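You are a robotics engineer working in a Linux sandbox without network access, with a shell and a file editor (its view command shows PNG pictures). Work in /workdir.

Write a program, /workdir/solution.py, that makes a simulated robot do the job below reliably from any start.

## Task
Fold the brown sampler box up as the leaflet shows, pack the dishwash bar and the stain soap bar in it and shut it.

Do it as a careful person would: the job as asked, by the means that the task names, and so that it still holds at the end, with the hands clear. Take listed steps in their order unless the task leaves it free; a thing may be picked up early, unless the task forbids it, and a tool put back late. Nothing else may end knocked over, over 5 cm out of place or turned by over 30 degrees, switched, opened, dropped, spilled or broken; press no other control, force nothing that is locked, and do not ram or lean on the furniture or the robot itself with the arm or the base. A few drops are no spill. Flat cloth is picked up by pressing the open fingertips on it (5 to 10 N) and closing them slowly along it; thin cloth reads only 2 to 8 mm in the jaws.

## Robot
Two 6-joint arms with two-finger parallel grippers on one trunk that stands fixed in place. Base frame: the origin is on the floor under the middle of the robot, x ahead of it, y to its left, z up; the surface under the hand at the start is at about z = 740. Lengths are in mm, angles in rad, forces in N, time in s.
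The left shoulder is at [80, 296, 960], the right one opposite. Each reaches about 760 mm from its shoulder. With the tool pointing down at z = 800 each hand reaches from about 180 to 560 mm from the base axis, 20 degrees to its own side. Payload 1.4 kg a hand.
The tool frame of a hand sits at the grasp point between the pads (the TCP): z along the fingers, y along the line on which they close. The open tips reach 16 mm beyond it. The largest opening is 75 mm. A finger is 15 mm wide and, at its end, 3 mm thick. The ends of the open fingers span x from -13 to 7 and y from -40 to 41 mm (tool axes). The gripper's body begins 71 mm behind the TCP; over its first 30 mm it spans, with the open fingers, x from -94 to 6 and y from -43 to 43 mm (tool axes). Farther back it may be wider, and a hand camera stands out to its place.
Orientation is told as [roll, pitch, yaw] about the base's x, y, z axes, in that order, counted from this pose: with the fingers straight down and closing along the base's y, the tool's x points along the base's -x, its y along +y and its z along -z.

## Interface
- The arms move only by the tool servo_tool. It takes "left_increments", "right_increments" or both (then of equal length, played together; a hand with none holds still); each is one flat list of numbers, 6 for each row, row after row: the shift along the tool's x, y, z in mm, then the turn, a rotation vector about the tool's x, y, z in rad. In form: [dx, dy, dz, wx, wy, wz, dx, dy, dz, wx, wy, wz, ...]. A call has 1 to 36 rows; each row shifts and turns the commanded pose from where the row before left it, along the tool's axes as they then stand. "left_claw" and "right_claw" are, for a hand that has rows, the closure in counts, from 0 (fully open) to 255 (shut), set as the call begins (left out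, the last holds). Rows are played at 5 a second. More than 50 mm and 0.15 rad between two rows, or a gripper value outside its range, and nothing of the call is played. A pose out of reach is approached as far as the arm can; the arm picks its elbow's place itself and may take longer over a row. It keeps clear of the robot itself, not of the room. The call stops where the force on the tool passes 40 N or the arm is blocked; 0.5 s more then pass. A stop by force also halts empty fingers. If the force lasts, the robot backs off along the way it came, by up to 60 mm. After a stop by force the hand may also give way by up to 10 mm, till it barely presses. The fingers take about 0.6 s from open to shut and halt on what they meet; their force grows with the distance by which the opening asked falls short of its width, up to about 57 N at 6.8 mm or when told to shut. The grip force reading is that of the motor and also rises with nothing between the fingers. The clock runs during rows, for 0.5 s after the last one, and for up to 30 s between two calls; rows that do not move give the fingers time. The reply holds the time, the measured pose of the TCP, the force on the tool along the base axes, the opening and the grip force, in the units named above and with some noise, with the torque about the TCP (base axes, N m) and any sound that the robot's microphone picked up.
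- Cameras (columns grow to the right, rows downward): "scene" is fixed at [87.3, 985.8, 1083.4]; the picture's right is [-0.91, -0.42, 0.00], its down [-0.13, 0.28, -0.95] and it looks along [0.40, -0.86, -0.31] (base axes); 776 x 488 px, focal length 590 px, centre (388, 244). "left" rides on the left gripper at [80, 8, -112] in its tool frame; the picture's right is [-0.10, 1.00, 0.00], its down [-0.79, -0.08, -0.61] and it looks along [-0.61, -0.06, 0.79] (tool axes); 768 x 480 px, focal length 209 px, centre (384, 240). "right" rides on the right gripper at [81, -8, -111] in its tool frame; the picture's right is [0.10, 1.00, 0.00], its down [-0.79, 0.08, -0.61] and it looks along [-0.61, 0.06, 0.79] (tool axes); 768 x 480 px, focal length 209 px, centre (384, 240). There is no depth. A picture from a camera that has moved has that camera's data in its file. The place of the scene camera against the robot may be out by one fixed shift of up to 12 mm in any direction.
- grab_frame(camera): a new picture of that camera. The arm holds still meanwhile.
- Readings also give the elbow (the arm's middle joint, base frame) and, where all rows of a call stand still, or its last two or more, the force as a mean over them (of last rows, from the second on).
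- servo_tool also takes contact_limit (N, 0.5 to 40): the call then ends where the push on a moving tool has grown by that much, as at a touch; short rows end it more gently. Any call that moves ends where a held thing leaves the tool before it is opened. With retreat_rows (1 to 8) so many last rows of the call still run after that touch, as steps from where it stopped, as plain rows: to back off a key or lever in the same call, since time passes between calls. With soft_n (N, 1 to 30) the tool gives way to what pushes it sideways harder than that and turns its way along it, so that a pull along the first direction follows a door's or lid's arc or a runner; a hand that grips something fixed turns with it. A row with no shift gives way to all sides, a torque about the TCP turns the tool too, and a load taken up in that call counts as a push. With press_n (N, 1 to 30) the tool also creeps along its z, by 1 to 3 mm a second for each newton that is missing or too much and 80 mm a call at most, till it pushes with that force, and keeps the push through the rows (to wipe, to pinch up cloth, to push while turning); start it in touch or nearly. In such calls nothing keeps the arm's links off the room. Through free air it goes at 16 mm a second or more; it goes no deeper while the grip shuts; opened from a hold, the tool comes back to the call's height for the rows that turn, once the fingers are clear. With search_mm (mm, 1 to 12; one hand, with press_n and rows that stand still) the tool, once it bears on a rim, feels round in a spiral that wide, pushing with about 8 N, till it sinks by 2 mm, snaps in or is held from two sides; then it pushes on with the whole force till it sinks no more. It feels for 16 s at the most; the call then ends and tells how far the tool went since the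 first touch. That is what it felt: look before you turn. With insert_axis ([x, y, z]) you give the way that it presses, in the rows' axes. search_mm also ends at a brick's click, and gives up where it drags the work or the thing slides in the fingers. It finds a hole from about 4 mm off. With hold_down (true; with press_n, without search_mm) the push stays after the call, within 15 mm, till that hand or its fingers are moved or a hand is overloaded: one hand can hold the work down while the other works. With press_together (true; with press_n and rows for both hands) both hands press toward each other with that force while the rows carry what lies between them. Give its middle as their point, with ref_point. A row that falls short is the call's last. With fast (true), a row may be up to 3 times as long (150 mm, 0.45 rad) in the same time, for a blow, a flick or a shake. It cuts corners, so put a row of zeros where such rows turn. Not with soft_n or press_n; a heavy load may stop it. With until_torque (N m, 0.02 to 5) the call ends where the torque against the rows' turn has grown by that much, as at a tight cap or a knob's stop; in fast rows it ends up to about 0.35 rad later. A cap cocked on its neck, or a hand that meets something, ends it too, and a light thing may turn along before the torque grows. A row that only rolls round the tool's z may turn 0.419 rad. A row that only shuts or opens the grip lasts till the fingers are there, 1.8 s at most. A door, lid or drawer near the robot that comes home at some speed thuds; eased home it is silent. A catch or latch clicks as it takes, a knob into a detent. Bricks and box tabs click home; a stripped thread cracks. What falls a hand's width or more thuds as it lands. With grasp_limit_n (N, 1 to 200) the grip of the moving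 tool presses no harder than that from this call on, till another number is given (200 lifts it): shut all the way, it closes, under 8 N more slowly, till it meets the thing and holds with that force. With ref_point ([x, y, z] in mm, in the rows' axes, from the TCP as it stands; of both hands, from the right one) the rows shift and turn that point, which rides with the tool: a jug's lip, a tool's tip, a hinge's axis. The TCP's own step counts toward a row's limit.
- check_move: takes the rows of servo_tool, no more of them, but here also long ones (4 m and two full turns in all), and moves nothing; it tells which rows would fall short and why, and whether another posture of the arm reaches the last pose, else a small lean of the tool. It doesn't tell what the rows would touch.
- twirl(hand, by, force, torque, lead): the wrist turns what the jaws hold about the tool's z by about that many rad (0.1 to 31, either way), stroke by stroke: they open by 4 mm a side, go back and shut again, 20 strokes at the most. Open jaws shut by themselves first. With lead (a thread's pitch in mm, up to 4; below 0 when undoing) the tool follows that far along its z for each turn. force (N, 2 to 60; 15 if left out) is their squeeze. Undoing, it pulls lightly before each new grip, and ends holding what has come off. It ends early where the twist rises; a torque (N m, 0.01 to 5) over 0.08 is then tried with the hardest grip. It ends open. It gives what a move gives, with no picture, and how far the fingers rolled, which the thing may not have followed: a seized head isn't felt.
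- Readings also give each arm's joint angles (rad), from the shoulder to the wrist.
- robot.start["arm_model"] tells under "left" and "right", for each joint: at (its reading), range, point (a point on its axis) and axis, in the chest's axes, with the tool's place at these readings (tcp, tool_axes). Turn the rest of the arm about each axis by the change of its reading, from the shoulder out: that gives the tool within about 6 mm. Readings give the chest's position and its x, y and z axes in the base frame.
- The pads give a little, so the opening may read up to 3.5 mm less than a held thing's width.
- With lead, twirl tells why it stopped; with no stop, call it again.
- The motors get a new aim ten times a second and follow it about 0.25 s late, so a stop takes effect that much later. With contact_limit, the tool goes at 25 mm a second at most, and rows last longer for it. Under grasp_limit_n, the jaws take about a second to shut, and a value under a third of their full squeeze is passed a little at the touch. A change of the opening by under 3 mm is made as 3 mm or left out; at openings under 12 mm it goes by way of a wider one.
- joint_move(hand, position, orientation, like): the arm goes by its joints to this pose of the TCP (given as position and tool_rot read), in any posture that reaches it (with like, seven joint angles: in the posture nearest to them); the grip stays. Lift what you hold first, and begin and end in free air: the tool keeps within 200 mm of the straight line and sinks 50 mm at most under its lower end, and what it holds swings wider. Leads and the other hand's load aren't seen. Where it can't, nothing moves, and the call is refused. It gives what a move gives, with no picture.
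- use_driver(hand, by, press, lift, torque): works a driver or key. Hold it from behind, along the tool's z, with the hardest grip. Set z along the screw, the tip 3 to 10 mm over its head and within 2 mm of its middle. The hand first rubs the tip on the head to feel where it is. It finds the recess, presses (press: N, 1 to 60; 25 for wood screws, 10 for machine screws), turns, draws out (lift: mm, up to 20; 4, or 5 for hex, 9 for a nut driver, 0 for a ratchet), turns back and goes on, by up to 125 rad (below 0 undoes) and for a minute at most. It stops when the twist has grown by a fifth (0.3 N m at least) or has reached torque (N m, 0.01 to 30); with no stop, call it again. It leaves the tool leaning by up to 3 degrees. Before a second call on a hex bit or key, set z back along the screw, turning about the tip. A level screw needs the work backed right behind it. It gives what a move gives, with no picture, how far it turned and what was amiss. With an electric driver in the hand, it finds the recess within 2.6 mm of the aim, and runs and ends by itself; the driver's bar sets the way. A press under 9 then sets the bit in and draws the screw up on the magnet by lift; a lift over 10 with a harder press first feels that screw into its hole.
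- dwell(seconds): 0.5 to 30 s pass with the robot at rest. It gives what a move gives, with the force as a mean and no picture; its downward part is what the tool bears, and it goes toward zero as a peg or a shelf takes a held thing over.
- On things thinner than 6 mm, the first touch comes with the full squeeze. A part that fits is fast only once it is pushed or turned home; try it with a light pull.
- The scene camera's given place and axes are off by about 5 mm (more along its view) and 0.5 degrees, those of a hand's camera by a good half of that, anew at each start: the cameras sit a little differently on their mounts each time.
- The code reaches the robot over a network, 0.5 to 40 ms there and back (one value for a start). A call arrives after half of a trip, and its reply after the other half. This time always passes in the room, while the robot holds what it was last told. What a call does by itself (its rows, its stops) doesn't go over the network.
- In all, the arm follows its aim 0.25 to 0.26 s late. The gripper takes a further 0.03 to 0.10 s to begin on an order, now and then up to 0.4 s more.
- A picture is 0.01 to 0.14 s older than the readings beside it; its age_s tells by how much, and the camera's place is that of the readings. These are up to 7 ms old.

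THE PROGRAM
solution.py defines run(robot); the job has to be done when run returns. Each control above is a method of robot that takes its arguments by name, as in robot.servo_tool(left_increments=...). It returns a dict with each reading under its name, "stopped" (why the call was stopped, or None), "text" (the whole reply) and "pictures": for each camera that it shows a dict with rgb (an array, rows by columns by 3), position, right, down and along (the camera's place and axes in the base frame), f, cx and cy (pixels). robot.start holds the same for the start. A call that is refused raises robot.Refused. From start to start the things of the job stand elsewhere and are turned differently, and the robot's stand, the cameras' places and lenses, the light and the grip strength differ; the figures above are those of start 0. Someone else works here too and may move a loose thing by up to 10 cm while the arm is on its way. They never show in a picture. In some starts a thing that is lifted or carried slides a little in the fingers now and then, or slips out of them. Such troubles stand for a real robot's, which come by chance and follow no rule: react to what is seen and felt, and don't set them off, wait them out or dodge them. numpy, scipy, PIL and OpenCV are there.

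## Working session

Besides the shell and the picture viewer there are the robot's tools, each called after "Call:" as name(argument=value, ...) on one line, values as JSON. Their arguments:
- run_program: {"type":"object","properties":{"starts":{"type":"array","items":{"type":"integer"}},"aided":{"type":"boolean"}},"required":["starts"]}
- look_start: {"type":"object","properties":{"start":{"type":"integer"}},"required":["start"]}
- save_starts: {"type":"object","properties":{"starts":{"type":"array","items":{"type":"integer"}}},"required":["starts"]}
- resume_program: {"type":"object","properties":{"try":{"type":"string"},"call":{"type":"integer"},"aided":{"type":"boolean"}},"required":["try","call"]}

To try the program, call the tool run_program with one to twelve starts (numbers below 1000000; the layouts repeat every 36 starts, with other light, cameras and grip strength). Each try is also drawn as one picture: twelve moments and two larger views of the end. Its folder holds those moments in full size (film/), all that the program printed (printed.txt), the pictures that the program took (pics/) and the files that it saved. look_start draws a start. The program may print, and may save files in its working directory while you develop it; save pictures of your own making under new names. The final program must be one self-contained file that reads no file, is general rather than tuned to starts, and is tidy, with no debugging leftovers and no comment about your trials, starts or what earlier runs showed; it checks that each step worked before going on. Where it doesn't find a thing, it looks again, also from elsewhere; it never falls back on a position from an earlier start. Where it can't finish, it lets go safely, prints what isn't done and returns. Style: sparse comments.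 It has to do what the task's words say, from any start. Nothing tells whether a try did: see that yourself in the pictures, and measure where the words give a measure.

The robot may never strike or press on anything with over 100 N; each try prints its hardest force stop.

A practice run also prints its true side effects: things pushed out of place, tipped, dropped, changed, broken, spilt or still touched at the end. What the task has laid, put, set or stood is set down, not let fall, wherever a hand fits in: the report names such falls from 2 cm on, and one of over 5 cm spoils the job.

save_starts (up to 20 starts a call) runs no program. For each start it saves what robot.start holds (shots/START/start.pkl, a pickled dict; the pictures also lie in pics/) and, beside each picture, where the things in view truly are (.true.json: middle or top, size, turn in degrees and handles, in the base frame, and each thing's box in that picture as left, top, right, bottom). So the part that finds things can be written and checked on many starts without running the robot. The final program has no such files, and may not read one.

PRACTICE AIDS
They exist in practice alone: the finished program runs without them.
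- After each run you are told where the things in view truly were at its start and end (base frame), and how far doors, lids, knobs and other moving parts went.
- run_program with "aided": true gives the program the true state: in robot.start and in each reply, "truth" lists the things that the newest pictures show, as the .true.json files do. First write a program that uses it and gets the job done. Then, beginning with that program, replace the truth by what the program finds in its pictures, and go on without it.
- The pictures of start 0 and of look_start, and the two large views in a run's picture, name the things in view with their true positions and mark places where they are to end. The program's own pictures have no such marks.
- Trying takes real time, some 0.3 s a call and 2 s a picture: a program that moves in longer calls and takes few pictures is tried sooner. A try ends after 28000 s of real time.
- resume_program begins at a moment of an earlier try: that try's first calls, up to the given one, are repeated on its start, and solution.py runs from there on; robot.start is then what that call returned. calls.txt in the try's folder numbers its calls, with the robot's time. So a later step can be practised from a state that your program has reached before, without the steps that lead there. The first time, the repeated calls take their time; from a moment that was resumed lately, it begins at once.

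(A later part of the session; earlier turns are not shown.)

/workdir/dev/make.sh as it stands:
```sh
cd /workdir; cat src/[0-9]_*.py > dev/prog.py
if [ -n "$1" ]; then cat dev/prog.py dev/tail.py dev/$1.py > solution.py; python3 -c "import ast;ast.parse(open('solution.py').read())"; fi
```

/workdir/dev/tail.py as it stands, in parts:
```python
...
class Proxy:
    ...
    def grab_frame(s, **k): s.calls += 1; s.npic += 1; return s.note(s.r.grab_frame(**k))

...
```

```bash
cd /workdir && cat src/4_job.py; cat dev/tail.py; cat dev/m1.py
```

```text
# ---------------------------------------------------------------- the job

# fingertip x, y and height, roll, and tilts about x and y
FIRST_VIEWS = [(330, 320, 210, 0, 0, 0), (370, 240, 170, 45, -15, -15), (340, 80, 190, 0, 0, 0),
               (380, 160, 150, -45, 15, -20)]
LEFT_VIEWS = [(370, 240, 90, -90, 35, -35), (370, 240, 90, -90, -35, -35), (450, 330, 90, -90, -35, 0),
              (290, 60, 90, 0, 0, 25), (370, 240, 90, 45, -35, 25), (370, 60, 90, 45, 35, -35),
              (370, 240, 90, 90, 35, -35)]
RIGHT_VIEWS = [(330, -20, 170, 0, 0, 0), (290, -200, 90, -45, 35, 25), (370, 40, 170, -90, 35, 25),
               (370, 40, 90, 0, 35, -35), (370, -110, 90, 45, 35, -35), (450, 40, 170, 90, 0, -35),
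               (290, -20, 90, 90, 35, 25)]
MIDDLE = np.array([0, 68, 0])
EAR_TIPS = [(u, v, 0) for u in (-88, 88) for v in (-138, 138)]
STEADY = np.r_[30, 30, 10, np.full(14, 3.0)]


def view_pose(x, y, z, roll=0, about_x=0, about_y=0):
    return at([x, y, TABLE + z], rot(U, about_x) @ rot(V, about_y) @ rot(Z, roll) @ down())


def eye_pose(u, v, z, camera_side=-U, tilt=0):
    return at([u, v, z], rot(U, tilt) @ down(camera_side))


class Flap:
    """A panel that is taken by its free edge, at this point of its hinge."""

    def __init__(self, name, hinge, length, camera_side, span=69, roll=48):
        self.name, self.hinge, self.length = name, np.array([*hinge, 0.0]), length
        self.span, self.roll = span, roll
        self.out = PANELS[name][2]
        self.axis, self.upright = np.cross(self.out, Z), down(camera_side)
        self.outer = np.sign(self.upright[:, 1] @ self.out)

    def tool(self, B, x, z, roll=0, width=0):
        """A fingertip x outside the hinge and z over the table: the outer, or with a negative
        width the inner one."""
        point = tip(self.outer, width)
        return B @ at(self.hinge + self.out * x + Z * z, rot(self.axis, roll) @ self.upright, point)

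    def held(self, B, radius, angle):
        return self.tool(B, radius * cos(angle), HALF + radius * sin(angle), angle - 90)


SIDES = {-1: Flap('left side', (-86.5, 10), 58.5, V), 1: Flap('right side', (86.5, 10), 58.5, V)}
WINGS = {-1: Flap('left wing', (-82, 232), 51.3, V), 1: Flap('right wing', (82, 232), 51.3, V)}
INNER = Flap('inner wall', (-35, -146.4), 58.5, -U, span=60, roll=36)
LID_FLAP = Flap('lid flap', (-38, 292.6), 50, -U)


class Bench:
    """What is known of the box and the table, and the means to look and to shift things."""

    def __init__(self, robot):
        self.rig = Rig(robot)
        self.left, self.right = self.rig.left, self.rig.right
        self.state = np.r_[430, 150, np.zeros(15)]
        self.prior, self.spread = self.state.copy(), STEADY.copy()
        self.sightings, self.places = [], np.zeros((0, 3))
        self.first_views, self.edge, self.room = [], 0, None
        self.misses, self.packed = Counter(), {}

    @property
    def B(self):
        return frame(*self.state[:3])

    def angle(self, name):
        return self.state[2 + NAMES.index(name)]

    def believe(self, state):
        self.state, self.prior[:3] = state, state[:3]
        top = max(apply(T, poly)[:, 2].max() for T, poly in zip(panels(state), OUTLINE))
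        self.rig.clear = max(110, top - TABLE + 40)

    def expect(self, angles=(), B=None):
        """The box was touched: set what is likely now, as {hinge: (angle, spread)}."""
        state = self.state.copy()
        if B is not None:
            state[:3] = *B[:2, 3], np.degrees(np.arctan2(B[1, 0], B[0, 0]))
        for name, (angle, spread) in dict(angles).items():
            k = 2 + NAMES.index(name)
            state[k], self.prior[k], self.spread[k] = angle, angle, spread
        self.believe(state)

    def snap(self, arm, T):
        for _ in range(12):
            if not arm.reaches(T, .8):
                T = shift(T, 15 * unit((arm.points[0] - T[:3, 3]) * [1, 1, 0]))
            elif not arm.fits(T):
                T = shift(T, 15 * U)
        arm.travel(T, 75, settle=0)
        return View(arm, self.rig.picture(arm))

    def fit(self, views, reach, case):
        self.expect(case)
        for view in views:
            view.camera = view.expected()
        state = locate(views, self.prior, np.arange(-reach, reach + 1, 20) / 6, reach)
        prior = np.r_[state[:3], self.prior[3:]]
        for radii in ((8, 6, 4), (5, 3, 2.5, 2.5)):
            state = scan(views, state, prior, self.spread)
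            state, _ = refine(views, state, prior, self.spread, radii)
        return min(agreement(view, state) for view in views), state, case

    def look(self, arm, *poses, cases=({},)):
        """Update the box from pictures at poses given in its frame. Of several cases, each a set
        of expected angles, the one that fits best is taken."""
        views = [self.snap(arm, self.B @ T) for T in poses]
        for attempt in range(3):
            if attempt:
                self.spread[3:] = np.maximum(self.spread[3:], 12 * (attempt - 1))
                views = [self.snap(arm, T) for T in self.overview(arm, attempt - 1)]
            fits = [self.fit(views, 240 if attempt else 60, case) for case in cases]
            quality, state, case = max(fits, key=lambda fit: fit[0])
            if quality > .86:
                break
        if quality < .75:
            raise Failed('the box could not be made out')
        self.expect(case)
        self.prior, self.spread = np.where(self.spread > 4, state, self.prior), STEADY.copy()
        self.believe(state)
        return views

    def overview(self, arm, attempt=0):
        x, z = np.clip(self.state[0] - 20, 300, 380), self.rig.clear + 50
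        if arm is self.left:
            y = np.clip(self.state[1], 0, 200)
            return [view_pose(x, y + 230, z), view_pose(x, y + 100, z, 0, 0, -15 * attempt)]
        y = np.clip(self.state[1], -50, 70)
        return [view_pose(x, y - 200, z), view_pose(x, y - 100, z, 0, 0, -15 * attempt)]

    def look_over(self, arm):
        self.look(arm, *[inv(self.B) @ T for T in self.overview(arm)])

    def park(self, arm):
        arm.travel(view_pose(300, 360 if arm is self.left else -260, self.rig.clear + 30), settle=0)

    def study(self, arm, poses):
        """Pictures of the flat blank from many sides show how the arm's readings are off."""
        epoch = len(self.places) - 1
        for numbers in poses:
            view, best = self.snap(arm, view_pose(*numbers)), (70, None)
            if epoch == 0:
                self.first_views.append(view)
            known = any(sighting[3] == epoch for sighting in self.sightings)
            for turn in (0, 180)[:2 - known]:
                view.camera = view.expected()
                turns = np.arange(-12, 13, 4) if known else np.arange(-90, 90, 6)
                state = locate([view], self.state, turn + turns, 150 if known else 500)
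                found = sight_flat(view, state)
                if view.inliers > best[0]:
                    best = view.inliers, found, state
            if best[1]:
                if not known:
                    self.places[-1] = best[2][:3]
                self.sightings.append((arm, view.q, view.mount, epoch, *best[1]))
                misfit = calibrate([self.left, self.right], self.sightings, self.places)
                if misfit > 60 and self.misses['blank'] < 2:
                    self.misses['blank'] += 1
                    calibrate([self.left, self.right], self.sightings[-1:], self.places)
                    raise Failed('the blank has moved')
                self.believe(np.r_[self.places[-1], np.zeros(14)])

    def chart(self):
        """Find the table's front edge, and how much room there is at each spot."""
        for view in self.first_views:
            view.camera = view.expected()
        table = np.max([view.lookup(view.table, GRID) for view in self.first_views], 0) > .5
        blank = np.zeros(table.shape, 'u1')
        for poly in OUTLINE:
            cells = (apply(frame(*self.places[0]), poly) - GRID[0, 0])[:, 1::-1] / CELL
            cv2.fillConvexPoly(blank, np.round(cells).astype('i4'), 1)
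        blank = cv2.dilate(blank, np.ones((7, 7))) > 0
        span = slice(60, 280)
        share = table[:, span].sum(1) / (~blank[:, span]).sum(1)
        self.edge = GRID[np.argmax(share > .6), 0, 0]
        free = table | blank | (GRID[..., 0] < self.edge + 12)
        free = cv2.morphologyEx(free.astype('u1'), cv2.MORPH_CLOSE, np.ones((4, 4)))
        free[np.linalg.norm(GRID[..., :2], axis=2) < 110] = 0
        self.room = cv2.distanceTransform(free, cv2.DIST_L2, 3) * CELL

    def crowding(self, B):
        """Grows as the blank at this place nears other things, the table's edge or the robot."""
        points = apply(B, EDGE_POINT[EDGE_CUT][::2])
        cells = np.round((points[:, :2] - GRID[0, 0, :2]) / CELL).astype(int)
        room = self.room[tuple(np.clip(cells, 0, np.array(self.room.shape) - 1).T)]
        lacks = [self.edge + 50 - apply(B, MIDDLE)[0], 175 - apply(B, EAR_TIPS)[:, 0].min()]
        return np.mean(np.maximum(0, 28 - room) ** 2) + (np.maximum(0, lacks) ** 2).sum()

    def front(self, x, margin=60):
        """This x, or as much farther as keeps the box safely on the table."""
        return max(x, self.edge + margin)

    def site(self, flap, yaw):
        """Where the box, turned so, best lies for the left hand to take this side."""
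        R = rot(Z, yaw)
        finger, middle = R @ (flap.hinge + flap.out * (flap.length + 7)), R @ MIDDLE
        if finger[0] > 0:
            xs = [self.front(345, 56 - middle[0])]
        else:
            xs = [self.front(x, 20) - finger[0] for x in (280, 265, 250)]

        def cost(place):
            reach = np.linalg.norm(place[:2] + finger[:2] - self.left.points[0, :2])
            return self.crowding(frame(*place)) + place[1] / 20 - place[0] / 3 + max(0, reach - 450) / 2

        return min((np.array([x, y - middle[1], yaw]) for x in xs for y in range(200, 340, 20)), key=cost)

    def purchase(self, way):
        """Where the fingertips best press on the box, and how much of the way they can go."""
        spots = [(u, v) for u in (-35, 0, 35) for v in (-25, 25)]
        if abs(self.state[3:]).max() < 12:
            spots += [(u, v) for u in (-35, 0, 35) for v in (-130, -80, 68, 140, 230)]
            spots += [(-100, 0), (100, 0)]
        options = []
        for u, v in spots:
            T = at(apply(self.B, [u, v, 3]), down())
            fine = [self.left.easy(P) and P[0, 3] > self.edge + 20
                    for P in (shift(T, way * k / 10) for k in range(11))]
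            options.append(((fine + [False]).index(False) - 1, -np.hypot(u, v - MIDDLE[1]), T))
        steps, _, T = max(options, key=lambda option: option[:2])
        return T, steps / 10

    def bring(self, flap):
        """Drag the box towards its site under the fingertips, which hardly turns it."""
        for _ in range(5):
            start = self.state[:3]
            way = self.site(flap, start[2]) - start
            T, share = self.purchase(way)
            if share <= 0 or -25 < way[0] < 8 and abs(way[1]) < 30:
                return
            way = way * share + 6 * unit(way)
            self.left.press(T, 10, 60)
            self.left.move(shift(T, way), push=-10 * Z, step=14)
            self.left.move(self.left.goal, off=self.left.lag(), n=2)
            self.left.rise(60)
            self.expect(B=shift(self.B, way))
            self.look_over(self.left)
            if np.linalg.norm((self.state[:3] - start)[:2]) < 4:
                return

    def route(self, target, grip):
        """Box frames that lead to the target and keep the blank off other things, as far as the
        left hand can follow with this grip; and the share of the way that they cover. A half turn
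        is made with the flat lid, not the raised ears, towards the robot."""
        a, b = (np.r_[apply(frame(*p), MIDDLE)[:2], p[2]] for p in (self.state[:3], target))
        whole, options = np.r_[b[:2] - a[:2], wrap(b[2] - a[2] + 60) - 60], []
        shares = np.linspace(0, 1, int(np.linalg.norm(whole * [1, 1, 4]) / 25) + 3)
        for bulge in [np.r_[x, y, 0] for x in range(-120, 41, 20) for y in (-50, 0, 50, 100)]:
            way = [frame(*(a + whole * k + bulge * sin(180 * k))) @ pose(-MIDDLE) for k in shares]
            n = ([self.left.easy(B @ grip) for B in way[1:]] + [False]).index(False)
            cost = np.mean([self.crowding(B) for B in way]) + np.linalg.norm(bulge) / 40
            cost += abs(whole[2]) * (1 - shares[n]) + 20 * (shares[n] < 1)
            options.append((cost, way[:n + 1], shares[n]))
        return min(options, key=lambda option: option[0])

    def touch(self, arm, point):
        """Press on the card to learn the fingertips' true height."""
        arm.press(at(point + 3 * Z, down()), 12, 40)
        arm.sag += TABLE + 2.5 - apply(arm.true(), tip())[2]
        arm.rise(40)

    def near_side(self):
        return SIDES[-1 if abs(wrap(self.state[2])) < 90 else 1]

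    def prepare(self):
        self.park(self.right)
        self.sightings, self.first_views, self.places = [], [], self.state[None, :3].copy()
        self.study(self.left, FIRST_VIEWS)
        if len(self.sightings) < 3:
            self.study(self.left, LEFT_VIEWS)
        if len(self.sightings) < 2:
            raise Failed('the blank was not found')
        self.chart()
        self.bring(self.near_side())
        self.places = np.vstack([self.places, self.state[:3]])
        self.study(self.left, LEFT_VIEWS)
        self.touch(self.left, self.B[:3, 3] - 40 * U)
        self.park(self.left)
        self.study(self.right, RIGHT_VIEWS)
        if sum(arm is self.right for arm, *_ in self.sightings) < 3:
            raise Failed('the right hand could not see the blank')
        self.park(self.right)
        self.study(self.left, FIRST_VIEWS[:1:-1])
        self.chart()

    def seek_bar(self, name):
        """Look for a bar on the table, then again from right above it."""
        allowed = (abs(GRID[..., 0] - self.edge - 230) < 230) & (abs(GRID[..., 1] + 130) < 340)
        for numbers in ((400, -260, 190, 0, 0, -15), (330, -120, 190), (330, -350, 190)):
            place = find_bar([self.snap(self.right, view_pose(*numbers))], name, allowed)
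            if place is not None:
                x = min(place[0] + 10, 440)
                T = view_pose(x, min(place[1], -60), 110, 0, 0, -max(0, place[0] - x) / 7)
                near = np.linalg.norm(GRID[..., :2] - place[:2], axis=2) < 150
                place = find_bar([self.snap(self.right, T)], name, allowed & near)
            if place is not None:
                return place
        raise Failed(f'the {name} was not found')

    def tidy_bars(self, names=BARS, limit=-185):
        """Drag the bars to the right of y = limit and to where they can be gripped. Gives their places."""
        shoulder = self.right.points[0, :2]
        spots = GRID[::3, ::3, :2].reshape(-1, 2)
        spots = spots[(spots[:, 0] > self.front(280)) & (abs(spots[:, 1] + 330) < 70)
                      & (np.linalg.norm(spots - shoulder, axis=1) < 415)]
        for _ in range(6):
            places = [self.seek_bar(name) for name in names]
            others = places[::-1] if len(places) > 1 else [np.zeros(3)]
            for place, other in zip(places, others):
                start = place[:2]
                if (apply(frame(*place), BAR)[:, 1].max() > limit or np.linalg.norm(start - shoulder) > 440
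                        or start[0] < 260 or np.linalg.norm(start - other[:2]) < 92):
                    ways = start + (spots - start) * np.linspace(.3, 1, 8)[:, None, None]
                    crowding = np.maximum(0, 120 - np.linalg.norm(ways - other[:2], axis=2).min(0))
                    self.drag_bar(start, spots[np.argmin(np.linalg.norm(spots - start, axis=1) + 10 * crowding)])
                    break
            else:
                break
        return places

    def drag_bar(self, start, end):
        d = start - self.right.points[0, :2]
        out = np.r_[unit(d), 0]
        R = rot(np.cross(out, Z), np.interp(np.linalg.norm(d), [400, 600], [0, 45])) @ down(-out)
        self.right.press(at([*start, TABLE + 18], R), 8, 20)
        self.right.move(at([*end, TABLE + 18], R), push=-8 * Z, step=14)
        self.right.move(self.right.goal, off=self.right.lag(), n=2)
        self.right.rise(50)


# ================================================================ development harness
import resource, pickle, sys, time, traceback, types
np.set_printoptions(precision=1, suppress=True, linewidth=250)
LONG = {n: n for n in NAMES}
LONG.update({'right wing': 'right lid wing', 'left wing': 'left lid wing'})
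SHORT = 'RS LS RB LB RF LF FW TOP IN BK LID RW LW FL'.split()


TRACE = []


class Proxy:
    def __init__(s, robot):
        s.r, s.start, s.calls, s.truth, s.t, s.npic = robot, robot.start, 0, {}, 0, 0
        s.note(robot.start)

    def note(s, r):
        t = r.get('truth') or []
        s.truth.update({k['name'].replace('brown sampler box', '').strip(): k for k in (t['things'] if isinstance(t, dict) else t)})
        s.t = r.get('time_s', s.t)
        if 'held thing' in (r.get('stopped') or ''): print('  slip', where())
        elif r.get('stopped'):
            print('  STOP', s.calls, r['stopped'][11:90].replace('the force on the tool passed its limit', 'F'), where())
            print('  F l stop', r['stopped'], 'before', s.prev, 'after', [np.round(r[h + '_force']) for h in ('left', 'right')], np.round(r['left_joint angles'], 2).tolist(), np.round(r['right_joint angles'], 2).tolist())
        elif 'short by' in r.get('text', ''): print('  SHORT', s.calls, where(), [l[:4] for l in r['text'].split('\n') if 'short by' in l], r['text'][r['text'].index('short by') - 22:][:45])
        for h in ('left', 'right'):
            if h + '_force' in r and np.linalg.norm(r[h + '_force']) > 29: print('  F', h[0], np.round(r[h + '_force']), where())
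        if 'left_force' in r: s.prev = [np.round(r[h + '_force']) for h in ('left', 'right')]
        if TRACE and where().split(':')[0].split('>')[-1] in TRACE: print('   ', s.calls, where(), *[(np.round(r[h + '_force']), r[h + '_gripper_width']) for h in TRACE[-1]])
        if 'heard' in r.get('text', ''): print('  ', r['text'][r['text'].index('heard'):].split('\n')[0], where())
        return r

    def servo_tool(s, **k): s.calls += 1; return s.note(s.r.servo_tool(**k))
    def dwell(s, **k): s.calls += 1; return s.note(s.r.dwell(**k))
    def grab_frame(s, **k): s.calls += 1; s.npic += 1; return s.note(s.r.grab_frame(**k))

    def state(s):
        if '' not in s.truth: return None
        b = s.truth['']
        return np.r_[b['centre'][:2], b['yaw'], [s.truth.get(LONG[n], {}).get('now', 0) for n in NAMES[1:]]]


def where():
    fs = [f for f in traceback.extract_stack() if f.filename.endswith(('solution.py', 'prog.py')) and f.name not in ('where', 'note', 'servo_tool', 'play', 'move', 'run', 'inner', 'main', 'look_', 'stay', 'dev_run', 'attempt', '<lambda>', 'look', 'snap', '_', 'inspect', 'look_over', 'look_at_front', 'settle', 'travel', 'step_', '<listcomp>', 'approach')]
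    return '>'.join(f.name for f in fs[-2:]) + f':{fs[-1].lineno}' if fs else ''


def gauge(job):
    return getattr(job, 'G', np.eye(4))


def true_state(job):
    s = job.rig.robot.state()
    if s is None: return None
    B = gauge(job) @ frame(*s[:3])
    return np.r_[B[:2, 3], np.degrees(np.arctan2(B[1, 0], B[0, 0])), s[3:]]


def slim(v):
    return dict(arm=v.arm.name, camera=v.expected(), q=v.q, errors=v.arm.errors.copy(), call=v.call)


def hook(cls, name):
    def deco(f):
        old = getattr(cls, name)
        def inner(*a, **k): return f(old, *a, **k)
        setattr(cls, name, inner)
    return deco


LOG = []
USE_TRUTH = False


@hook(View, '__init__')
def _(old, self, arm, picture):
    old(self, arm, picture); self.call = arm.rig.robot.calls


View.__getstate__ = lambda s: {k: v for k, v in s.__dict__.items() if not (isinstance(v, np.ndarray) and v.size > 1000)}
Bench.__getstate__ = lambda s: {**s.__dict__, 'first_views': []}
Rig.__getstate__ = lambda s: {**s.__dict__, 'robot': None, 'reply': {k: v for k, v in s.reply.items() if k != 'pictures'}}


@hook(Bench, 'study')
def _(old, job, arm, poses):
    n = len(job.sightings); old(job, arm, poses); s = job.rig.robot.state()
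    if s is not None: job.G = job.B @ inv(frame(*s[:3]))
    print(f'study {arm.name[0]} t{job.rig.robot.t:.0f}', len(job.sightings) - n, '/', len(poses), 'chi', max([0] + [int((lambda d: d @ I @ d)(gap(frame(*job.places[e]) @ loc, a.camera(q, m)))) for a, q, m, e, loc, I in job.sightings]), job.state[:3], '' if s is None else s[:3])


@hook(Bench, 'chart')
def _(old, job):
    old(job); print('edge', job.edge, 'true', apply(inv(gauge(job)), [job.edge, 150, 740])[0].round()); cv2.imwrite('room.png', np.clip(job.room * 4, 0, 255).astype('u1'))


@hook(Bench, 'touch')
def _(old, job, arm, *a):
    old(job, arm, *a); print('sag', arm.name[0], round(arm.sag, 1))


@hook(Bench, 'seek_bar')
def _(old, job, name):
    p = old(job, name); t = job.rig.robot.truth.get(name)
    e = t and np.r_[p[:2] - apply(gauge(job), t['centre'])[:2], wrap(2 * (p[2] - t['yaw'] - np.degrees(gauge(job)[1, 0]))) / 2]
    print('bar', name[:4], p, 'err', e, 'c', job.rig.robot.calls); return p


@hook(Bench, 'fit')
def _(old, job, views, reach, case):
    quality, state, case = old(job, views, reach, case); t = true_state(job); prior, spread = job.prior.copy(), job.spread.copy()
    LOG.append(dict(kind='fit', views=[slim(v) for v in views], truth=t, state=state.copy(), prior=prior, spread=spread, reach=reach, where=where(), quality=quality))
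    txt = f'L{len(LOG) - 1} c{job.rig.robot.calls} t{job.rig.robot.t:.0f} {where().split(":")[0].split(">")[-1]} q{quality:.2f} {np.round(state[:3]).astype(int)} '
    if t is None:
        txt += ' '.join(f'{n}{a:.0f}' for n, a, sp in zip(SHORT, state[3:], spread[3:]) if sp != 3)
    else:
        e = state - t; e[2] = wrap(e[2])
        txt += f'e{e[:3]} ' + ' '.join(f'{n}{a:.0f}({d:+.0f})' for n, a, d, sp in zip(SHORT, t[3:], e[3:], spread[3:]) if sp != 3 or abs(d) > 5)
    PENDING.append((job.rig.robot.calls, quality, txt))
    return quality, state, case


PENDING = []


def flush_fits():
    for c in sorted({p[0] for p in PENDING}):
        ps = sorted(p for p in PENDING if p[0] == c)
        print(ps[-1][2], *[f'/{p[1]:.2f}' for p in ps[-2::-1]])
    PENDING.clear()


def mark(job, tag):
    p = job.rig.robot
    print(f'MARK {tag} c{p.calls} t{p.t:.0f} pics{p.npic} real{time.time() - T0:.0f} cpu{time.process_time():.0f} mem{resource.getrusage(0).ru_maxrss // 1024}')
    pickle.dump((p.calls, p.t, p.truth, job), open(f'mark_{tag}.pkl', 'wb'))


def dev_run(robot, main, resume=None):
    global T0
    mod = types.ModuleType(__name__); mod.__dict__.update(globals()); sys.modules[__name__] = mod
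    T0 = time.time(); sys.stdout = open('out.txt', 'w', buffering=1); p = Proxy(robot)
    if resume:
        START = pickle.load(open('/workdir/shots/0/start.pkl', 'rb'))
        p.calls, p.t, truth, job = pickle.load(open(f'/workdir/runs/{resume}.pkl', 'rb')); p.truth = {**truth, **p.truth}; job.rig.robot = p
        job.__dict__ = {**Job(Proxy(types.SimpleNamespace(start=START))).__dict__, **job.__dict__}; job.packed = dict(job.packed)
    else:
        job = Job(p)
    try:
        main(job)
    except Exception:
        print(traceback.format_exc()[-500:] if not isinstance(sys.exc_info()[1], Failed) else f'GAVE UP {sys.exc_info()[1]}')
    finally:
        mark(job, 'end'); pickle.dump(LOG, open('log.pkl', 'wb'))


@hook(Bench, 'look')
def _(old, job, *a, **k):
    try:
        r = old(job, *a, **k)
    finally:
        flush_fits()
    p = job.rig.robot
    pickle.dump((p.calls, p.t, p.truth, job), open(f'mark_c{p.calls}.pkl', 'wb')); return r


@hook(Job, 'pack_bar')
def _(old, job, place, u):
    r = old(job, place, u); print('pack', place, u, r); return r


@hook(Job, 'let_go')
def _(old, job):
    e = sys.exc_info()
    if e[1]: print('FAILED', e[1], '>'.join(f'{f.name}:{f.lineno}' for f in traceback.extract_tb(e[2])[1:] if f.name not in ('inner', 'move', 'play', '_')))
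    old(job)


@hook(Job, 'feel_hinge')
def _(old, job, arm, flap):
    r = old(job, arm, flap); t = true_state(job)
    print(f'  felt r{r:.0f} w{arm.width}', '' if t is None else apply(inv(frame(*t[:3])) @ job.B, flap.hinge)[:2] - flap.hinge[:2]); return r


def chain_(job, first='prepare', last='shut'):
    names = 'prepare tidy_bars fold_sides fold_ears fold_front fold_lid pack shut'.split()
    for n in names[names.index(first):names.index(last) + 1]:
        job.attempt(getattr(job, n)); mark(job, n)
    if last == 'shut':
        job.let_go(); s = job.rig.robot.state()
        if s is not None: print('END', ' '.join(f'{n}{a:.0f}' for n, a in zip(SHORT, s[3:])))


PEEK = {}


@hook(Rig, 'play')
def _(old, rig, *a, **k):
    try:
        old(rig, *a, **k)
    finally:
        w = where()
        if PEEK and w.split(':')[0].split('>')[-1] in PEEK['in']:
            p = rig.robot; t0 = {n: id(v) for n, v in p.truth.items()}
            for cam in PEEK.get('cams', ['scene']): p.grab_frame(camera=cam)
            s = p.state()
            print('   P', p.calls, w.split('>')[-1], np.round(s[:3]), *[f"{n}{s[3 + SHORT.index(n)]:.0f}{'?' * (t0.get(LONG[NAMES[1 + SHORT.index(n)]]) == id(p.truth.get(LONG[NAMES[1 + SHORT.index(n)]])))}" for n in PEEK['show'].split()], *[(np.round(rig.reply[h + '_force']), rig.reply[h + '_gripper_width']) for h in PEEK.get('arms', [])])
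def run(robot): dev_run(robot, chain_)
```

```bash
cd /workdir && cp solution.py dev/final_066.py && sh dev/make.sh m1 && cat dev/brief.sh dev/last.sh; cat dev/pic.py; awk '$3=="s"' runs/066_start225/calls.txt | sed -n '400,456p' | awk '{printf "%s:%s:%s ", $1,$2,substr($4,1,1)}'; ls runs/066_start225/pics | tail -30
```

```text
# usage: brief.sh [run prefix] [width]: only what went amiss, at most 14 lines a run
n=${1:-$(ls /workdir/runs | tail -1 | cut -c1-3)}
sh /workdir/dev/last.sh $n ${2:-120} | python3 -c "
import sys,re,collections
k=0; seen=collections.Counter(); looks=collections.Counter()
for l in sys.stdin:
    l=l.rstrip()
    if l.startswith('=='): k=0; seen.clear(); looks.clear(); print(l); continue
    m=re.match(r'L\d+ c\d+ t\d+ (\S+) q(\S+) \[.*?\] (e\[(.*?)\])?',l)
    if m:
        looks[m[1]]+=1
        e=[abs(float(x)) for x in (m[4] or '0').split()]
        if float(m[2])>.86 and max(e)<5.5: continue
    elif l.startswith('MARK end'): print(l[5:].split(' real')[0], {a:b for a,b in looks.items() if b>dict(fold_side=5,fold_ear=14,take=9,fold_front=5,fold_wing=5,look_inside=3,shut=2,fold_lid_flap=2,raise_back=2,look_over=2,bring=2).get(a,3)}); continue
    elif re.match(r' *(slip|felt|heard|sag|edge|MARK|bar |study|F [lr]|pack.*True)',l) and not 'thud' in l: continue
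    l=re.sub(r'row \d+ \((\w)\w+ hand\): F at (\d+) N \(the reading\w*',r'\1 \2N',l); l=re.sub(r'hand out of reach, approached as far as the arm can: ','',l)
    key=re.sub(r'\d+','',l)[:40]; seen[key]+=1
    if not re.match('END|GAVE',l):
        if seen[key]>2: continue
        k+=1
        if k>14: continue
    print(l)
"
# usage: last.sh [run prefix] [width] [grep -v pattern]
n=${1:-$(ls /workdir/runs | tail -1 | cut -c1-3)}
for d in $([ -d /workdir/runs/$n ] && echo /workdir/runs/$n || echo /workdir/runs/$n*); do echo "== $(basename $d)"; sed 's/\.0,/,/g; s/\.0\]/]/g; s/  */ /g; s/\[ /[/g; s/\. / /g; s/\.\]/]/g' $d/out.txt | grep -v '^ *[~^]*$' | grep -v "${3:-xxxx}" | cut -c1-${2:-170}; done
import glob,json,cv2,numpy as np,sys
def files(run):
    d=glob.glob(f'/workdir/runs/{run}*')[0] if '_start' not in run else f'/workdir/runs/{run}'
    calls=[int(l.split()[0]) for l in open(d+'/calls.txt') if 'grab_frame' in l]
    fs=sorted((f for f in glob.glob(d+'/pics/*.png') if '/000_' not in f),key=lambda f:int(f.split('/')[-1].split('_')[0]))
    return dict(zip(calls[-len(fs):],fs))
def load(f):
    j=json.load(open(f[:-4]+'.json')); j['rgb']=cv2.imread(f)[...,::-1]; return j
if __name__=='__main__':
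    ims=[]
    for a in sys.argv[2:]:
        run,cs=a.split(':'); F=files(run)
        for c in cs.split(','):
            k=max(k for k in F if k<=int(c)); im=cv2.imread(F[k]); cv2.putText(im,f'{run} c{k}',(5,20),0,.7,(0,255,255),2); ims.append(im)
    c=int(sys.argv[1]); w=min(768,1400//c); ims=[cv2.resize(i,(w,w*5//8),interpolation=cv2.INTER_AREA) for i in ims]; ims+=[ims[0]*0]*(-len(ims)%c)
    cv2.imwrite('/workdir/dev/v.png',np.vstack([np.hstack(ims[i:i+c]) for i in range(0,len(ims),c)]))
400:573.0:g 401:576.9:s 402:577.6:s 403:579.3:s 404:580.6:s 405:581.4:s 406:583.0:s 407:584.1:s 408:586.0:s 409:586.7:s 410:588.0:s 411:589.2:s 412:590.0:s 413:591.5:s 414:592.6:s 415:593.5:s 416:594.4:s 417:595.4:s 418:596.3:s 419:597.4:s 420:598.3:s 421:599.7:s 422:601.8:s 423:604.0:s 424:604.0:g 425:605.4:s 426:605.4:g 427:608.1:s 428:608.1:g 429:609.9:s 430:609.9:g 431:612.2:s 432:613.1:s 433:614.1:s 434:615.0:s 435:617.9:s 436:618.6:s 437:620.4:s 438:621.7:s 439:622.4:s 440:624.0:s 441:625.5:s 442:626.6:s 443:628.0:s 444:629.5:s 445:631.0:s 446:631.9:s 447:633.4:s 448:636.0:s 449:638.5:s 450:639.4:s 451:641.1:s 452:641.1:g 453:642.7:s 454:642.7:g 455:644.5:s 456:644.5:g 434_left.json
434_left.png
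444_right.json
444_right.png
446_right.json
446_right.png
471_right.json
471_right.png
473_right.json
473_right.png
475_left.json
475_left.png
478_left.json
478_left.png
500_right.json
500_right.png
503_right.json
503_right.png
505_left.json
505_left.png
507_left.json
507_left.png
530_right.json
530_right.png
532_right.json
532_right.png
534_left.json
534_left.png
536_left.json
536_left.png
```

Call:
run_program(starts=[225], aided=true)

```text
start 225: the program ran to its end; ended at 1113 s after 771 calls; force stops 0; side effects: none; picture: runs/067_start225/film.png
truly, at the start (base frame, mm): brown sampler box middle [438.0, 55.0, 741.0], turned 17.0 degrees; dishwash bar middle [372.0, -289.0, 749.0], turned 108.0 degrees; brown sampler box inside top [437.0, 57.0, 743.0], turned 17.0 degrees; stain soap bar middle [485.0, -244.0, 749.0], turned 111.0 degrees; brown sampler box lid flap middle [345.0, 358.0, 741.0], turned to 0.0 degrees (shut 90.0, open 0.0); brown sampler box lid middle [375.0, 262.0, 741.0], turned to 0.0 degrees (shut 90.0, open 0.0); brown sampler box left lid wing middle [274.0, 234.0, 741.0], turned to 0.0 degrees (shut 90.0, open 0.0); brown sampler box right lid wing middle [473.0, 296.0, 741.0], turned to 0.0 degrees (shut 90.0, open 0.0); brown sampler box back wall middle [405.0, 161.0, 741.0], turned to -0.0 degrees (shut 90.0, open 0.0); brown sampler box left back ear middle [296.0, 124.0, 741.0], turned to 0.0 degrees (shut 90.0, open 0.0); brown sampler box right back ear middle [517.0, 192.0, 741.0], turned to 0.0 degrees (shut 90.0, open 0.0)
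truly, at the end (base frame, mm): brown sampler box middle [359.0, 43.0, 741.0], turned 1.0 degrees; dishwash bar middle [392.0, 45.0, 752.0], turned -89.0 degrees; brown sampler box inside top [359.0, 45.0, 743.0], turned 1.0 degrees; stain soap bar middle [323.0, 42.0, 752.0], turned -89.0 degrees; brown sampler box wall top middle [360.0, -36.0, 800.0], turned to 88.1 degrees (shut 90.0, open 0.0); brown sampler box front wall middle [361.0, -39.0, 771.0], turned to 89.5 degrees (shut 90.0, open 0.0); brown sampler box inner wall middle [360.0, -32.0, 771.0], turned to 91.2 degrees (shut 90.0, open 0.0); brown sampler box lid flap middle [360.0, -27.0, 775.0], turned to 87.5 degrees (shut 90.0, open 0.0); brown sampler box left back ear middle [299.0, 120.0, 771.0], turned to 89.6 degrees (shut 90.0, open 0.0); brown sampler box back wall middle [357.0, 126.0, 771.0], turned to 87.8 degrees (shut 90.0, open 0.0); brown sampler box right back ear middle [414.0, 123.0, 771.0], turned to 89.5 degrees (shut 90.0, open 0.0); brown sampler box left side middle [272.0, 41.0, 771.0], turned to 89.3 degrees (shut 90.0, open 0.0); brown sampler box left lid wing middle [276.0, 45.0, 777.0], turned to 88.2 degrees (shut 90.0, open 0.0); brown sampler box lid middle [359.0, 50.0, 799.0], turned to 92.3 degrees (shut 90.0, open 0.0); brown sampler box right lid wing middle [439.0, 49.0, 777.0], turned to 94.6 degrees (shut 90.0, open 0.0); brown sampler box right side middle [445.0, 45.0, 771.0], turned to 89.3 degrees (shut 90.0, open 0.0)
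truly, parts that move: brown sampler box lid flap turns from 90 (shut) to 0 (open) degrees: 0 at the start, 0 to 136.2 on the way, 87.5 at the end; brown sampler box lid turns from 90 (shut) to 0 (open) degrees: 0 at the start, -1.8 to 92.4 on the way, 92.3 at the end; brown sampler box left lid wing turns from 90 (shut) to 0 (open) degrees: 0 at the start, 0 to 149.4 on the way, 88.2 at the end; brown sampler box right lid wing turns from 90 (shut) to 0 (open) degrees: 0 at the start, 0 to 161.7 on the way, 94.6 at the end; brown sampler box back wall turns from 90 (shut) to 0 (open) degrees: -0 at the start, -2.3 to 90.4 on the way, 87.8 at the end; brown sampler box left back ear turns from 90 (shut) to 0 (open) degrees: 0 at the start, -27.1 to 172.1 on the way, 89.6 at the end; brown sampler box right back ear turns from 90 (shut) to 0 (open) degrees: 0 at the start, -26.4 to 172.1 on the way, 89.5 at the end; brown sampler box left front ear turns from 90 (shut) to 0 (open) degrees: -0 at the start, -26.8 to 172.1 on the way, 89.6 at the end
```

```bash
cd /workdir && grep -n grab_frame runs/066_start225/calls.txt | tail -32 | awk -F'[: ]' '{printf "%s@%s ", $2,$3}'; echo; python3 dev/pic.py 3 066_start225:398,400,424,426,428,430,452,454,456,480,482,484
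```

```text
288@423.0 290@424.4 299@437.6 301@439.0 312@452.7 314@454.1 322@465.2 324@466.7 333@480.1 335@481.5 341@493.7 343@495.1 356@516.1 358@518.1 371@539.9 373@541.9 386@556.8 388@558.6 398@571.6 400@573.0 424@604.0 426@605.4 428@608.1 430@609.9 452@641.1 454@642.7 456@644.5 458@646.3 480@678.2 482@679.8 484@681.7 486@683.4 
```

View /workdir/dev/v.png

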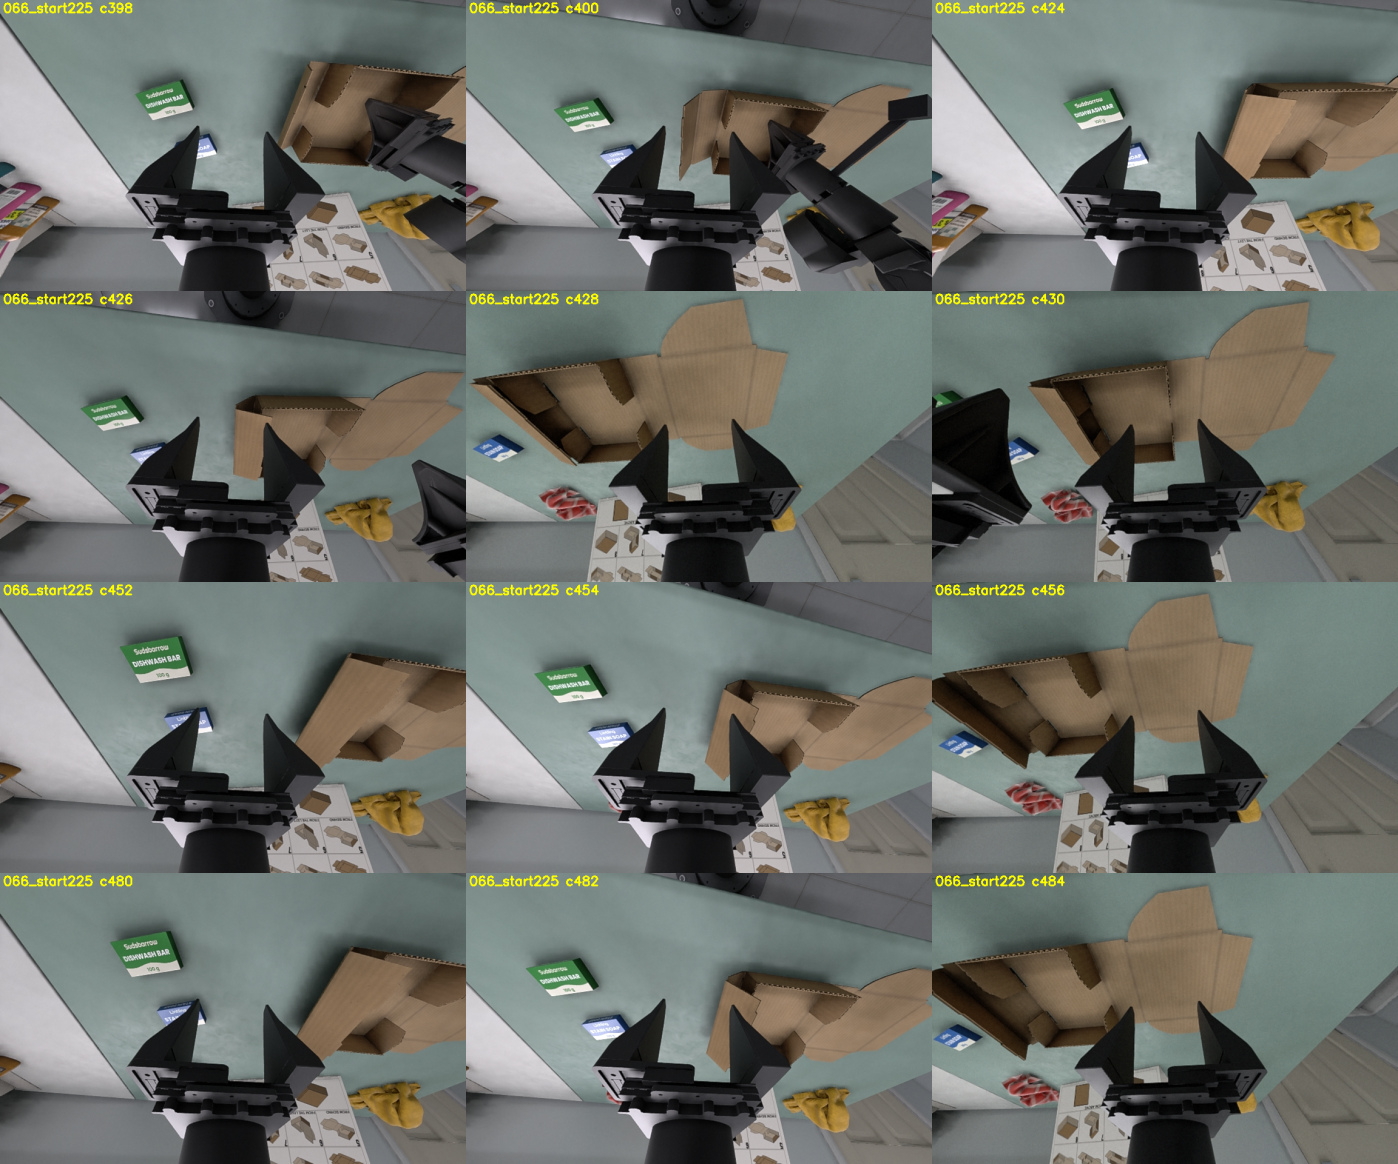

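```bash
cd /workdir && for d in runs/05[5-9]* runs/06[0-57]*; do [ -f $d/out.txt ] && echo "$(basename $d) $(grep -c 'heard.*roll_front' $d/out.txt) $(grep -c 'STOP.*roll_front' $d/out.txt) $(grep -c '^L.* fold_front' $d/out.txt) $(grep -c 'F r.*roll_front' $d/out.txt)"; done | awk '$4>0' | awk '{printf "%s h%s s%s L%s F%s | ", $1,$2,$3,$4,$5}'; echo; grep -h "roll_front\|fold_front\|seat_top" runs/065_start91/out.txt runs/067_start225/out.txt | cut -c1-260
cat > solution.py <<'E'
import numpy as np
def run(robot):
    r = robot.start
    print([l[:150] for l in r['text'].split('\n') if any(k in l for k in ('stop', 'heard', 'right_force', 'right_gripper_w', 'left_force', 'short'))][:8], r['stopped'])
    T = {}
    for c in ('right', 'left', 'scene'):
        t = robot.grab_frame(camera=c)['truth']
        T.update({k['name'].replace('brown sampler box', '').strip(): k for k in (t['things'] if isinstance(t, dict) else t)})
    print(T['']['centre'], T['']['yaw'], {k: v.get('now') for k, v in T.items() if 'wall' in k or 'ear' in k or 'side' in k})
    print(r['right_position'], r['right_tool_rot'])
E
```

```text
057_start12 h1 s0 L6 F0 | 057_start16 h1 s0 L7 F0 | 057_start17 h1 s0 L7 F0 | 057_start23 h1 s0 L7 F0 | 057_start30 h1 s0 L6 F1 | 057_start35 h1 s0 L6 F0 | 058_start36 h1 s1 L13 F2 | 058_start37 h1 s4 L15 F1 | 058_start39 h1 s0 L8 F0 | 058_start40 h1 s0 L8 F1 | 058_start42 h1 s0 L10 F1 | 058_start43 h1 s0 L8 F0 | 058_start44 h1 s3 L25 F8 | 058_start45 h1 s0 L7 F0 | 061_start36 h1 s0 L5 F1 | 061_start37 h1 s0 L5 F0 | 061_start39 h1 s0 L5 F0 | 061_start40 h1 s0 L5 F1 | 061_start42 h1 s0 L5 F0 | 061_start43 h1 s0 L6 F1 | 061_start44 h1 s0 L6 F0 | 061_start46 h1 s0 L6 F1 | 063_start38 h1 s0 L5 F1 | 063_start47 h1 s0 L5 F0 | 063_start50 h1 s0 L5 F1 | 063_start51 h1 s0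 L5 F0 | 063_start54 h1 s0 L7 F0 | 063_start55 h1 s0 L6 F1 | 063_start56 h1 s0 L5 F1 | 063_start57 h1 s0 L5 F1 | 064_start41 h1 s0 L5 F1 | 064_start58 h1 s0 L5 F0 | 064_start60 h1 s0 L6 F0 | 064_start61 h1 s0 L5 F0 | 064_start62 h1 s0 L5 F1 | 064_start63 h1 s0 L7 F0 | 064_start64 h1 s0 L5 F0 | 064_start65 h1 s0 L5 F0 | 064_start67 h1 s0 L5 F1 | 064_start68 h1 s0 L6 F0 | 065_start103 h1 s0 L5 F1 | 065_start104 h1 s0 L5 F0 | 065_start69 h1 s0 L5 F0 | 065_start70 h1 s0 L6 F1 | 065_start77 h1 s0 L5 F1 | 065_start85 h1 s0 L6 F0 | 065_start91 h1 s1 L6 F0 | 065_start94 h1 s0 L5 F0 | 067_start225 h1 s0 L5 F1 | 
L32 c508 t730 fold_front q0.97 [415  67   1] e[-0.5  0.3 -0.1] 
L35 c554 t793 fold_front q0.98 [416  96  -1] e[-1.1  0.1  0.2] IN17(-2)
L37 c585 t835 fold_front q0.97 [388  63  -1] e[-1.   1.4 -0.4] TOP9(-10) IN55(+7)
L38 c597 t849 fold_front q0.97 [388  63  -1] e[ 0.3  1.8 -0.2] FW36(-1) IN31(+3)
  slip fold_front>roll_front:1411
  slip fold_front>roll_front:1412
   heard: click, click fold_front>roll_front:1419
  STOP 616 row 1 (left hand): F at 40 N (the readings fold_front>roll_front:1420
FAILED an arm was held up fold_front:1371>roll_front:1420>stay:348
L39 c627 t888 fold_front q0.98 [396  66   4] e[-1.  -0.1  0.1] FW90(+1) TOP81(+3) IN99(-3) /0.92 /0.83
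  F r [-3. -0. 31.] seat_top>bear:377
MARK fold_front c633 t898 pics112 real589 cpu34 mem190
L58 c855 t1221 fold_front q0.95 [404   6   0] e[-1.4  0.9  0.4] FW90(+1) TOP84(+0) IN96(+1) RW95(+16) /0.90 /0.86
  F r [ 4.  4. 37.] seat_top>bear:377
L25 c368 t527 fold_front q0.97 [390  67   0] e[ 0.  -0.5 -0.6] 
L28 c414 t592 fold_front q0.98 [381  66  -2] e[-0.1 -1.2 -0.2] TOP8(-9) IN58(+6)
L29 c426 t607 fold_front q0.98 [378  66  -2] e[-1.4  0.5 -0.2] FW36(+1) IN32(+1)
  slip fold_front>roll_front:1411
  slip fold_front>roll_front:1411
  F r [-12.  -1.  27.] fold_front>roll_front:1419
   heard: click, click fold_front>roll_front:1419
L30 c452 t638 fold_front q0.98 [385  65   1] e[-0.7 -0.2 -0.1] FW90(+0) TOP85(-1) IN94(+2) /0.92 /0.82
  F r [ 2.  4. 29.] seat_top>bear:377
  F r [-1. -2. 33.] seat_top>bear:377
MARK fold_front c460 t650 pics86 real432 cpu23 mem187
L49 c681 t970 fold_front q0.98 [357  39   0] e[-1.6  1.3  0. ] FW90(+0) TOP84(+1) IN96(+0) /0.88 /0.86
  F r [ 4.  5. 35.] seat_top>bear:377
```

Call:
resume_program(try="066_start225", call=410, aided=true)

```text
start 225: the program ran to its end; ended at 588 s after 3 calls; force stops 0; side effects: sampler is still touched; sampler front is still touched; sampler inner is still touched; picture: runs/068_start225/film.png
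truly, at the start (base frame, mm): brown sampler box middle [438.0, 55.0, 741.0], turned 17.0 degrees; dishwash bar middle [372.0, -289.0, 749.0], turned 108.0 degrees; brown sampler box inside top [437.0, 57.0, 743.0], turned 17.0 degrees; stain soap bar middle [485.0, -244.0, 749.0], turned 111.0 degrees; brown sampler box lid flap middle [345.0, 358.0, 741.0], turned to 0.0 degrees (shut 90.0, open 0.0); brown sampler box lid middle [375.0, 262.0, 741.0], turned to 0.0 degrees (shut 90.0, open 0.0); brown sampler box left lid wing middle [274.0, 234.0, 741.0], turned to 0.0 degrees (shut 90.0, open 0.0); brown sampler box right lid wing middle [473.0, 296.0, 741.0], turned to 0.0 degrees (shut 90.0, open 0.0); brown sampler box back wall middle [405.0, 161.0, 741.0], turned to -0.0 degrees (shut 90.0, open 0.0); brown sampler box left back ear middle [296.0, 124.0, 741.0], turned to 0.0 degrees (shut 90.0, open 0.0); brown sampler box right back ear middle [517.0, 192.0, 741.0], turned to 0.0 degrees (shut 90.0, open 0.0)
truly, at the end (base frame, mm): brown sampler box middle [381.0, 72.0, 741.0], turned -1.0 degrees; dishwash bar middle [372.0, -289.0, 749.0], turned 108.0 degrees; brown sampler box inside top [381.0, 74.0, 743.0], turned -1.0 degrees; stain soap bar middle [485.0, -244.0, 749.0], turned 111.0 degrees; brown sampler box left front ear middle [322.0, -5.0, 771.0], turned to 89.9 degrees (shut 90.0, open 0.0); brown sampler box left back ear middle [324.0, 151.0, 771.0], turned to 90.0 degrees (shut 90.0, open 0.0); brown sampler box inner wall middle [380.0, 3.0, 777.0], turned to 127.0 degrees (shut 90.0, open 0.0); brown sampler box front wall middle [380.0, -9.0, 771.0], turned to 90.4 degrees (shut 90.0, open 0.0); brown sampler box wall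 top middle [380.0, -7.0, 802.0], turned to 36.5 degrees (shut 90.0, open 0.0); brown sampler box left side middle [294.0, 74.0, 771.0], turned to 88.4 degrees (shut 90.0, open 0.0); brown sampler box back wall middle [383.0, 183.0, 741.0], turned to 0.1 degrees (shut 90.0, open 0.0); brown sampler box right back ear middle [440.0, 149.0, 771.0], turned to 89.8 degrees (shut 90.0, open 0.0); brown sampler box right side middle [468.0, 71.0, 771.0], turned to 88.1 degrees (shut 90.0, open 0.0); brown sampler box lid middle [385.0, 288.0, 742.0], turned to -0.1 degrees (shut 90.0, open 0.0); brown sampler box left lid wing middle [280.0, 293.0, 742.0], turned to 0.1 degrees (shut 90.0, open 0.0); brown sampler box right lid wing middle [489.0, 290.0, 742.0], turned to 0.5 degrees (shut 90.0, open 0.0)
truly, parts that move: brown sampler box lid flap turns from 90 (shut) to 0 (open) degrees: 0 at the start, 0 to 0 on the way, 0 at the end; brown sampler box lid turns from 90 (shut) to 0 (open) degrees: 0 at the start, -0.2 to 0.1 on the way, -0.1 at the end; brown sampler box left lid wing turns from 90 (shut) to 0 (open) degrees: 0 at the start, 0 to 0.1 on the way, 0.1 at the end; brown sampler box right lid wing turns from 90 (shut) to 0 (open) degrees: 0 at the start, 0 to 0.7 on the way, 0.5 at the end; brown sampler box back wall turns from 90 (shut) to 0 (open) degrees: -0 at the start, -1 to 3.4 on the way, 0.1 at the end; brown sampler box left back ear turns from 90 (shut) to 0 (open) degrees: 0 at the start, -26.9 to 172.1 on the way, 90 at the end; brown sampler box right back ear turns from 90 (shut) to 0 (open) degrees: 0 at the start, -24.9 to 172.1 on the way, 89.8 at the end; brown sampler box left front ear turns from 90 (shut) to 0 (open) degrees: -0 at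 the start, -26.6 to 172.1 on the way, 89.9 at the end
['left_force: [-2.3, 1.4, 15.2]', 'right_force: [-0.7, -4.3, 10.2]', 'right_gripper_width: 19.9'] None
[381.0, 72.0, 741.0] -1.0 {'inside': None, 'left front ear': 89.9, 'left back ear': 90.0, 'inner wall': 127.0, 'front wall': 90.4, 'wall top': 36.4, 'left side': 88.4, 'back wall': 0.1, 'right back ear': 89.8, 'right front ear': 89.9, 'right side': 88.1}
[322.6, 9.5, 775.9] [0.085, 0.061, 0.063]
```

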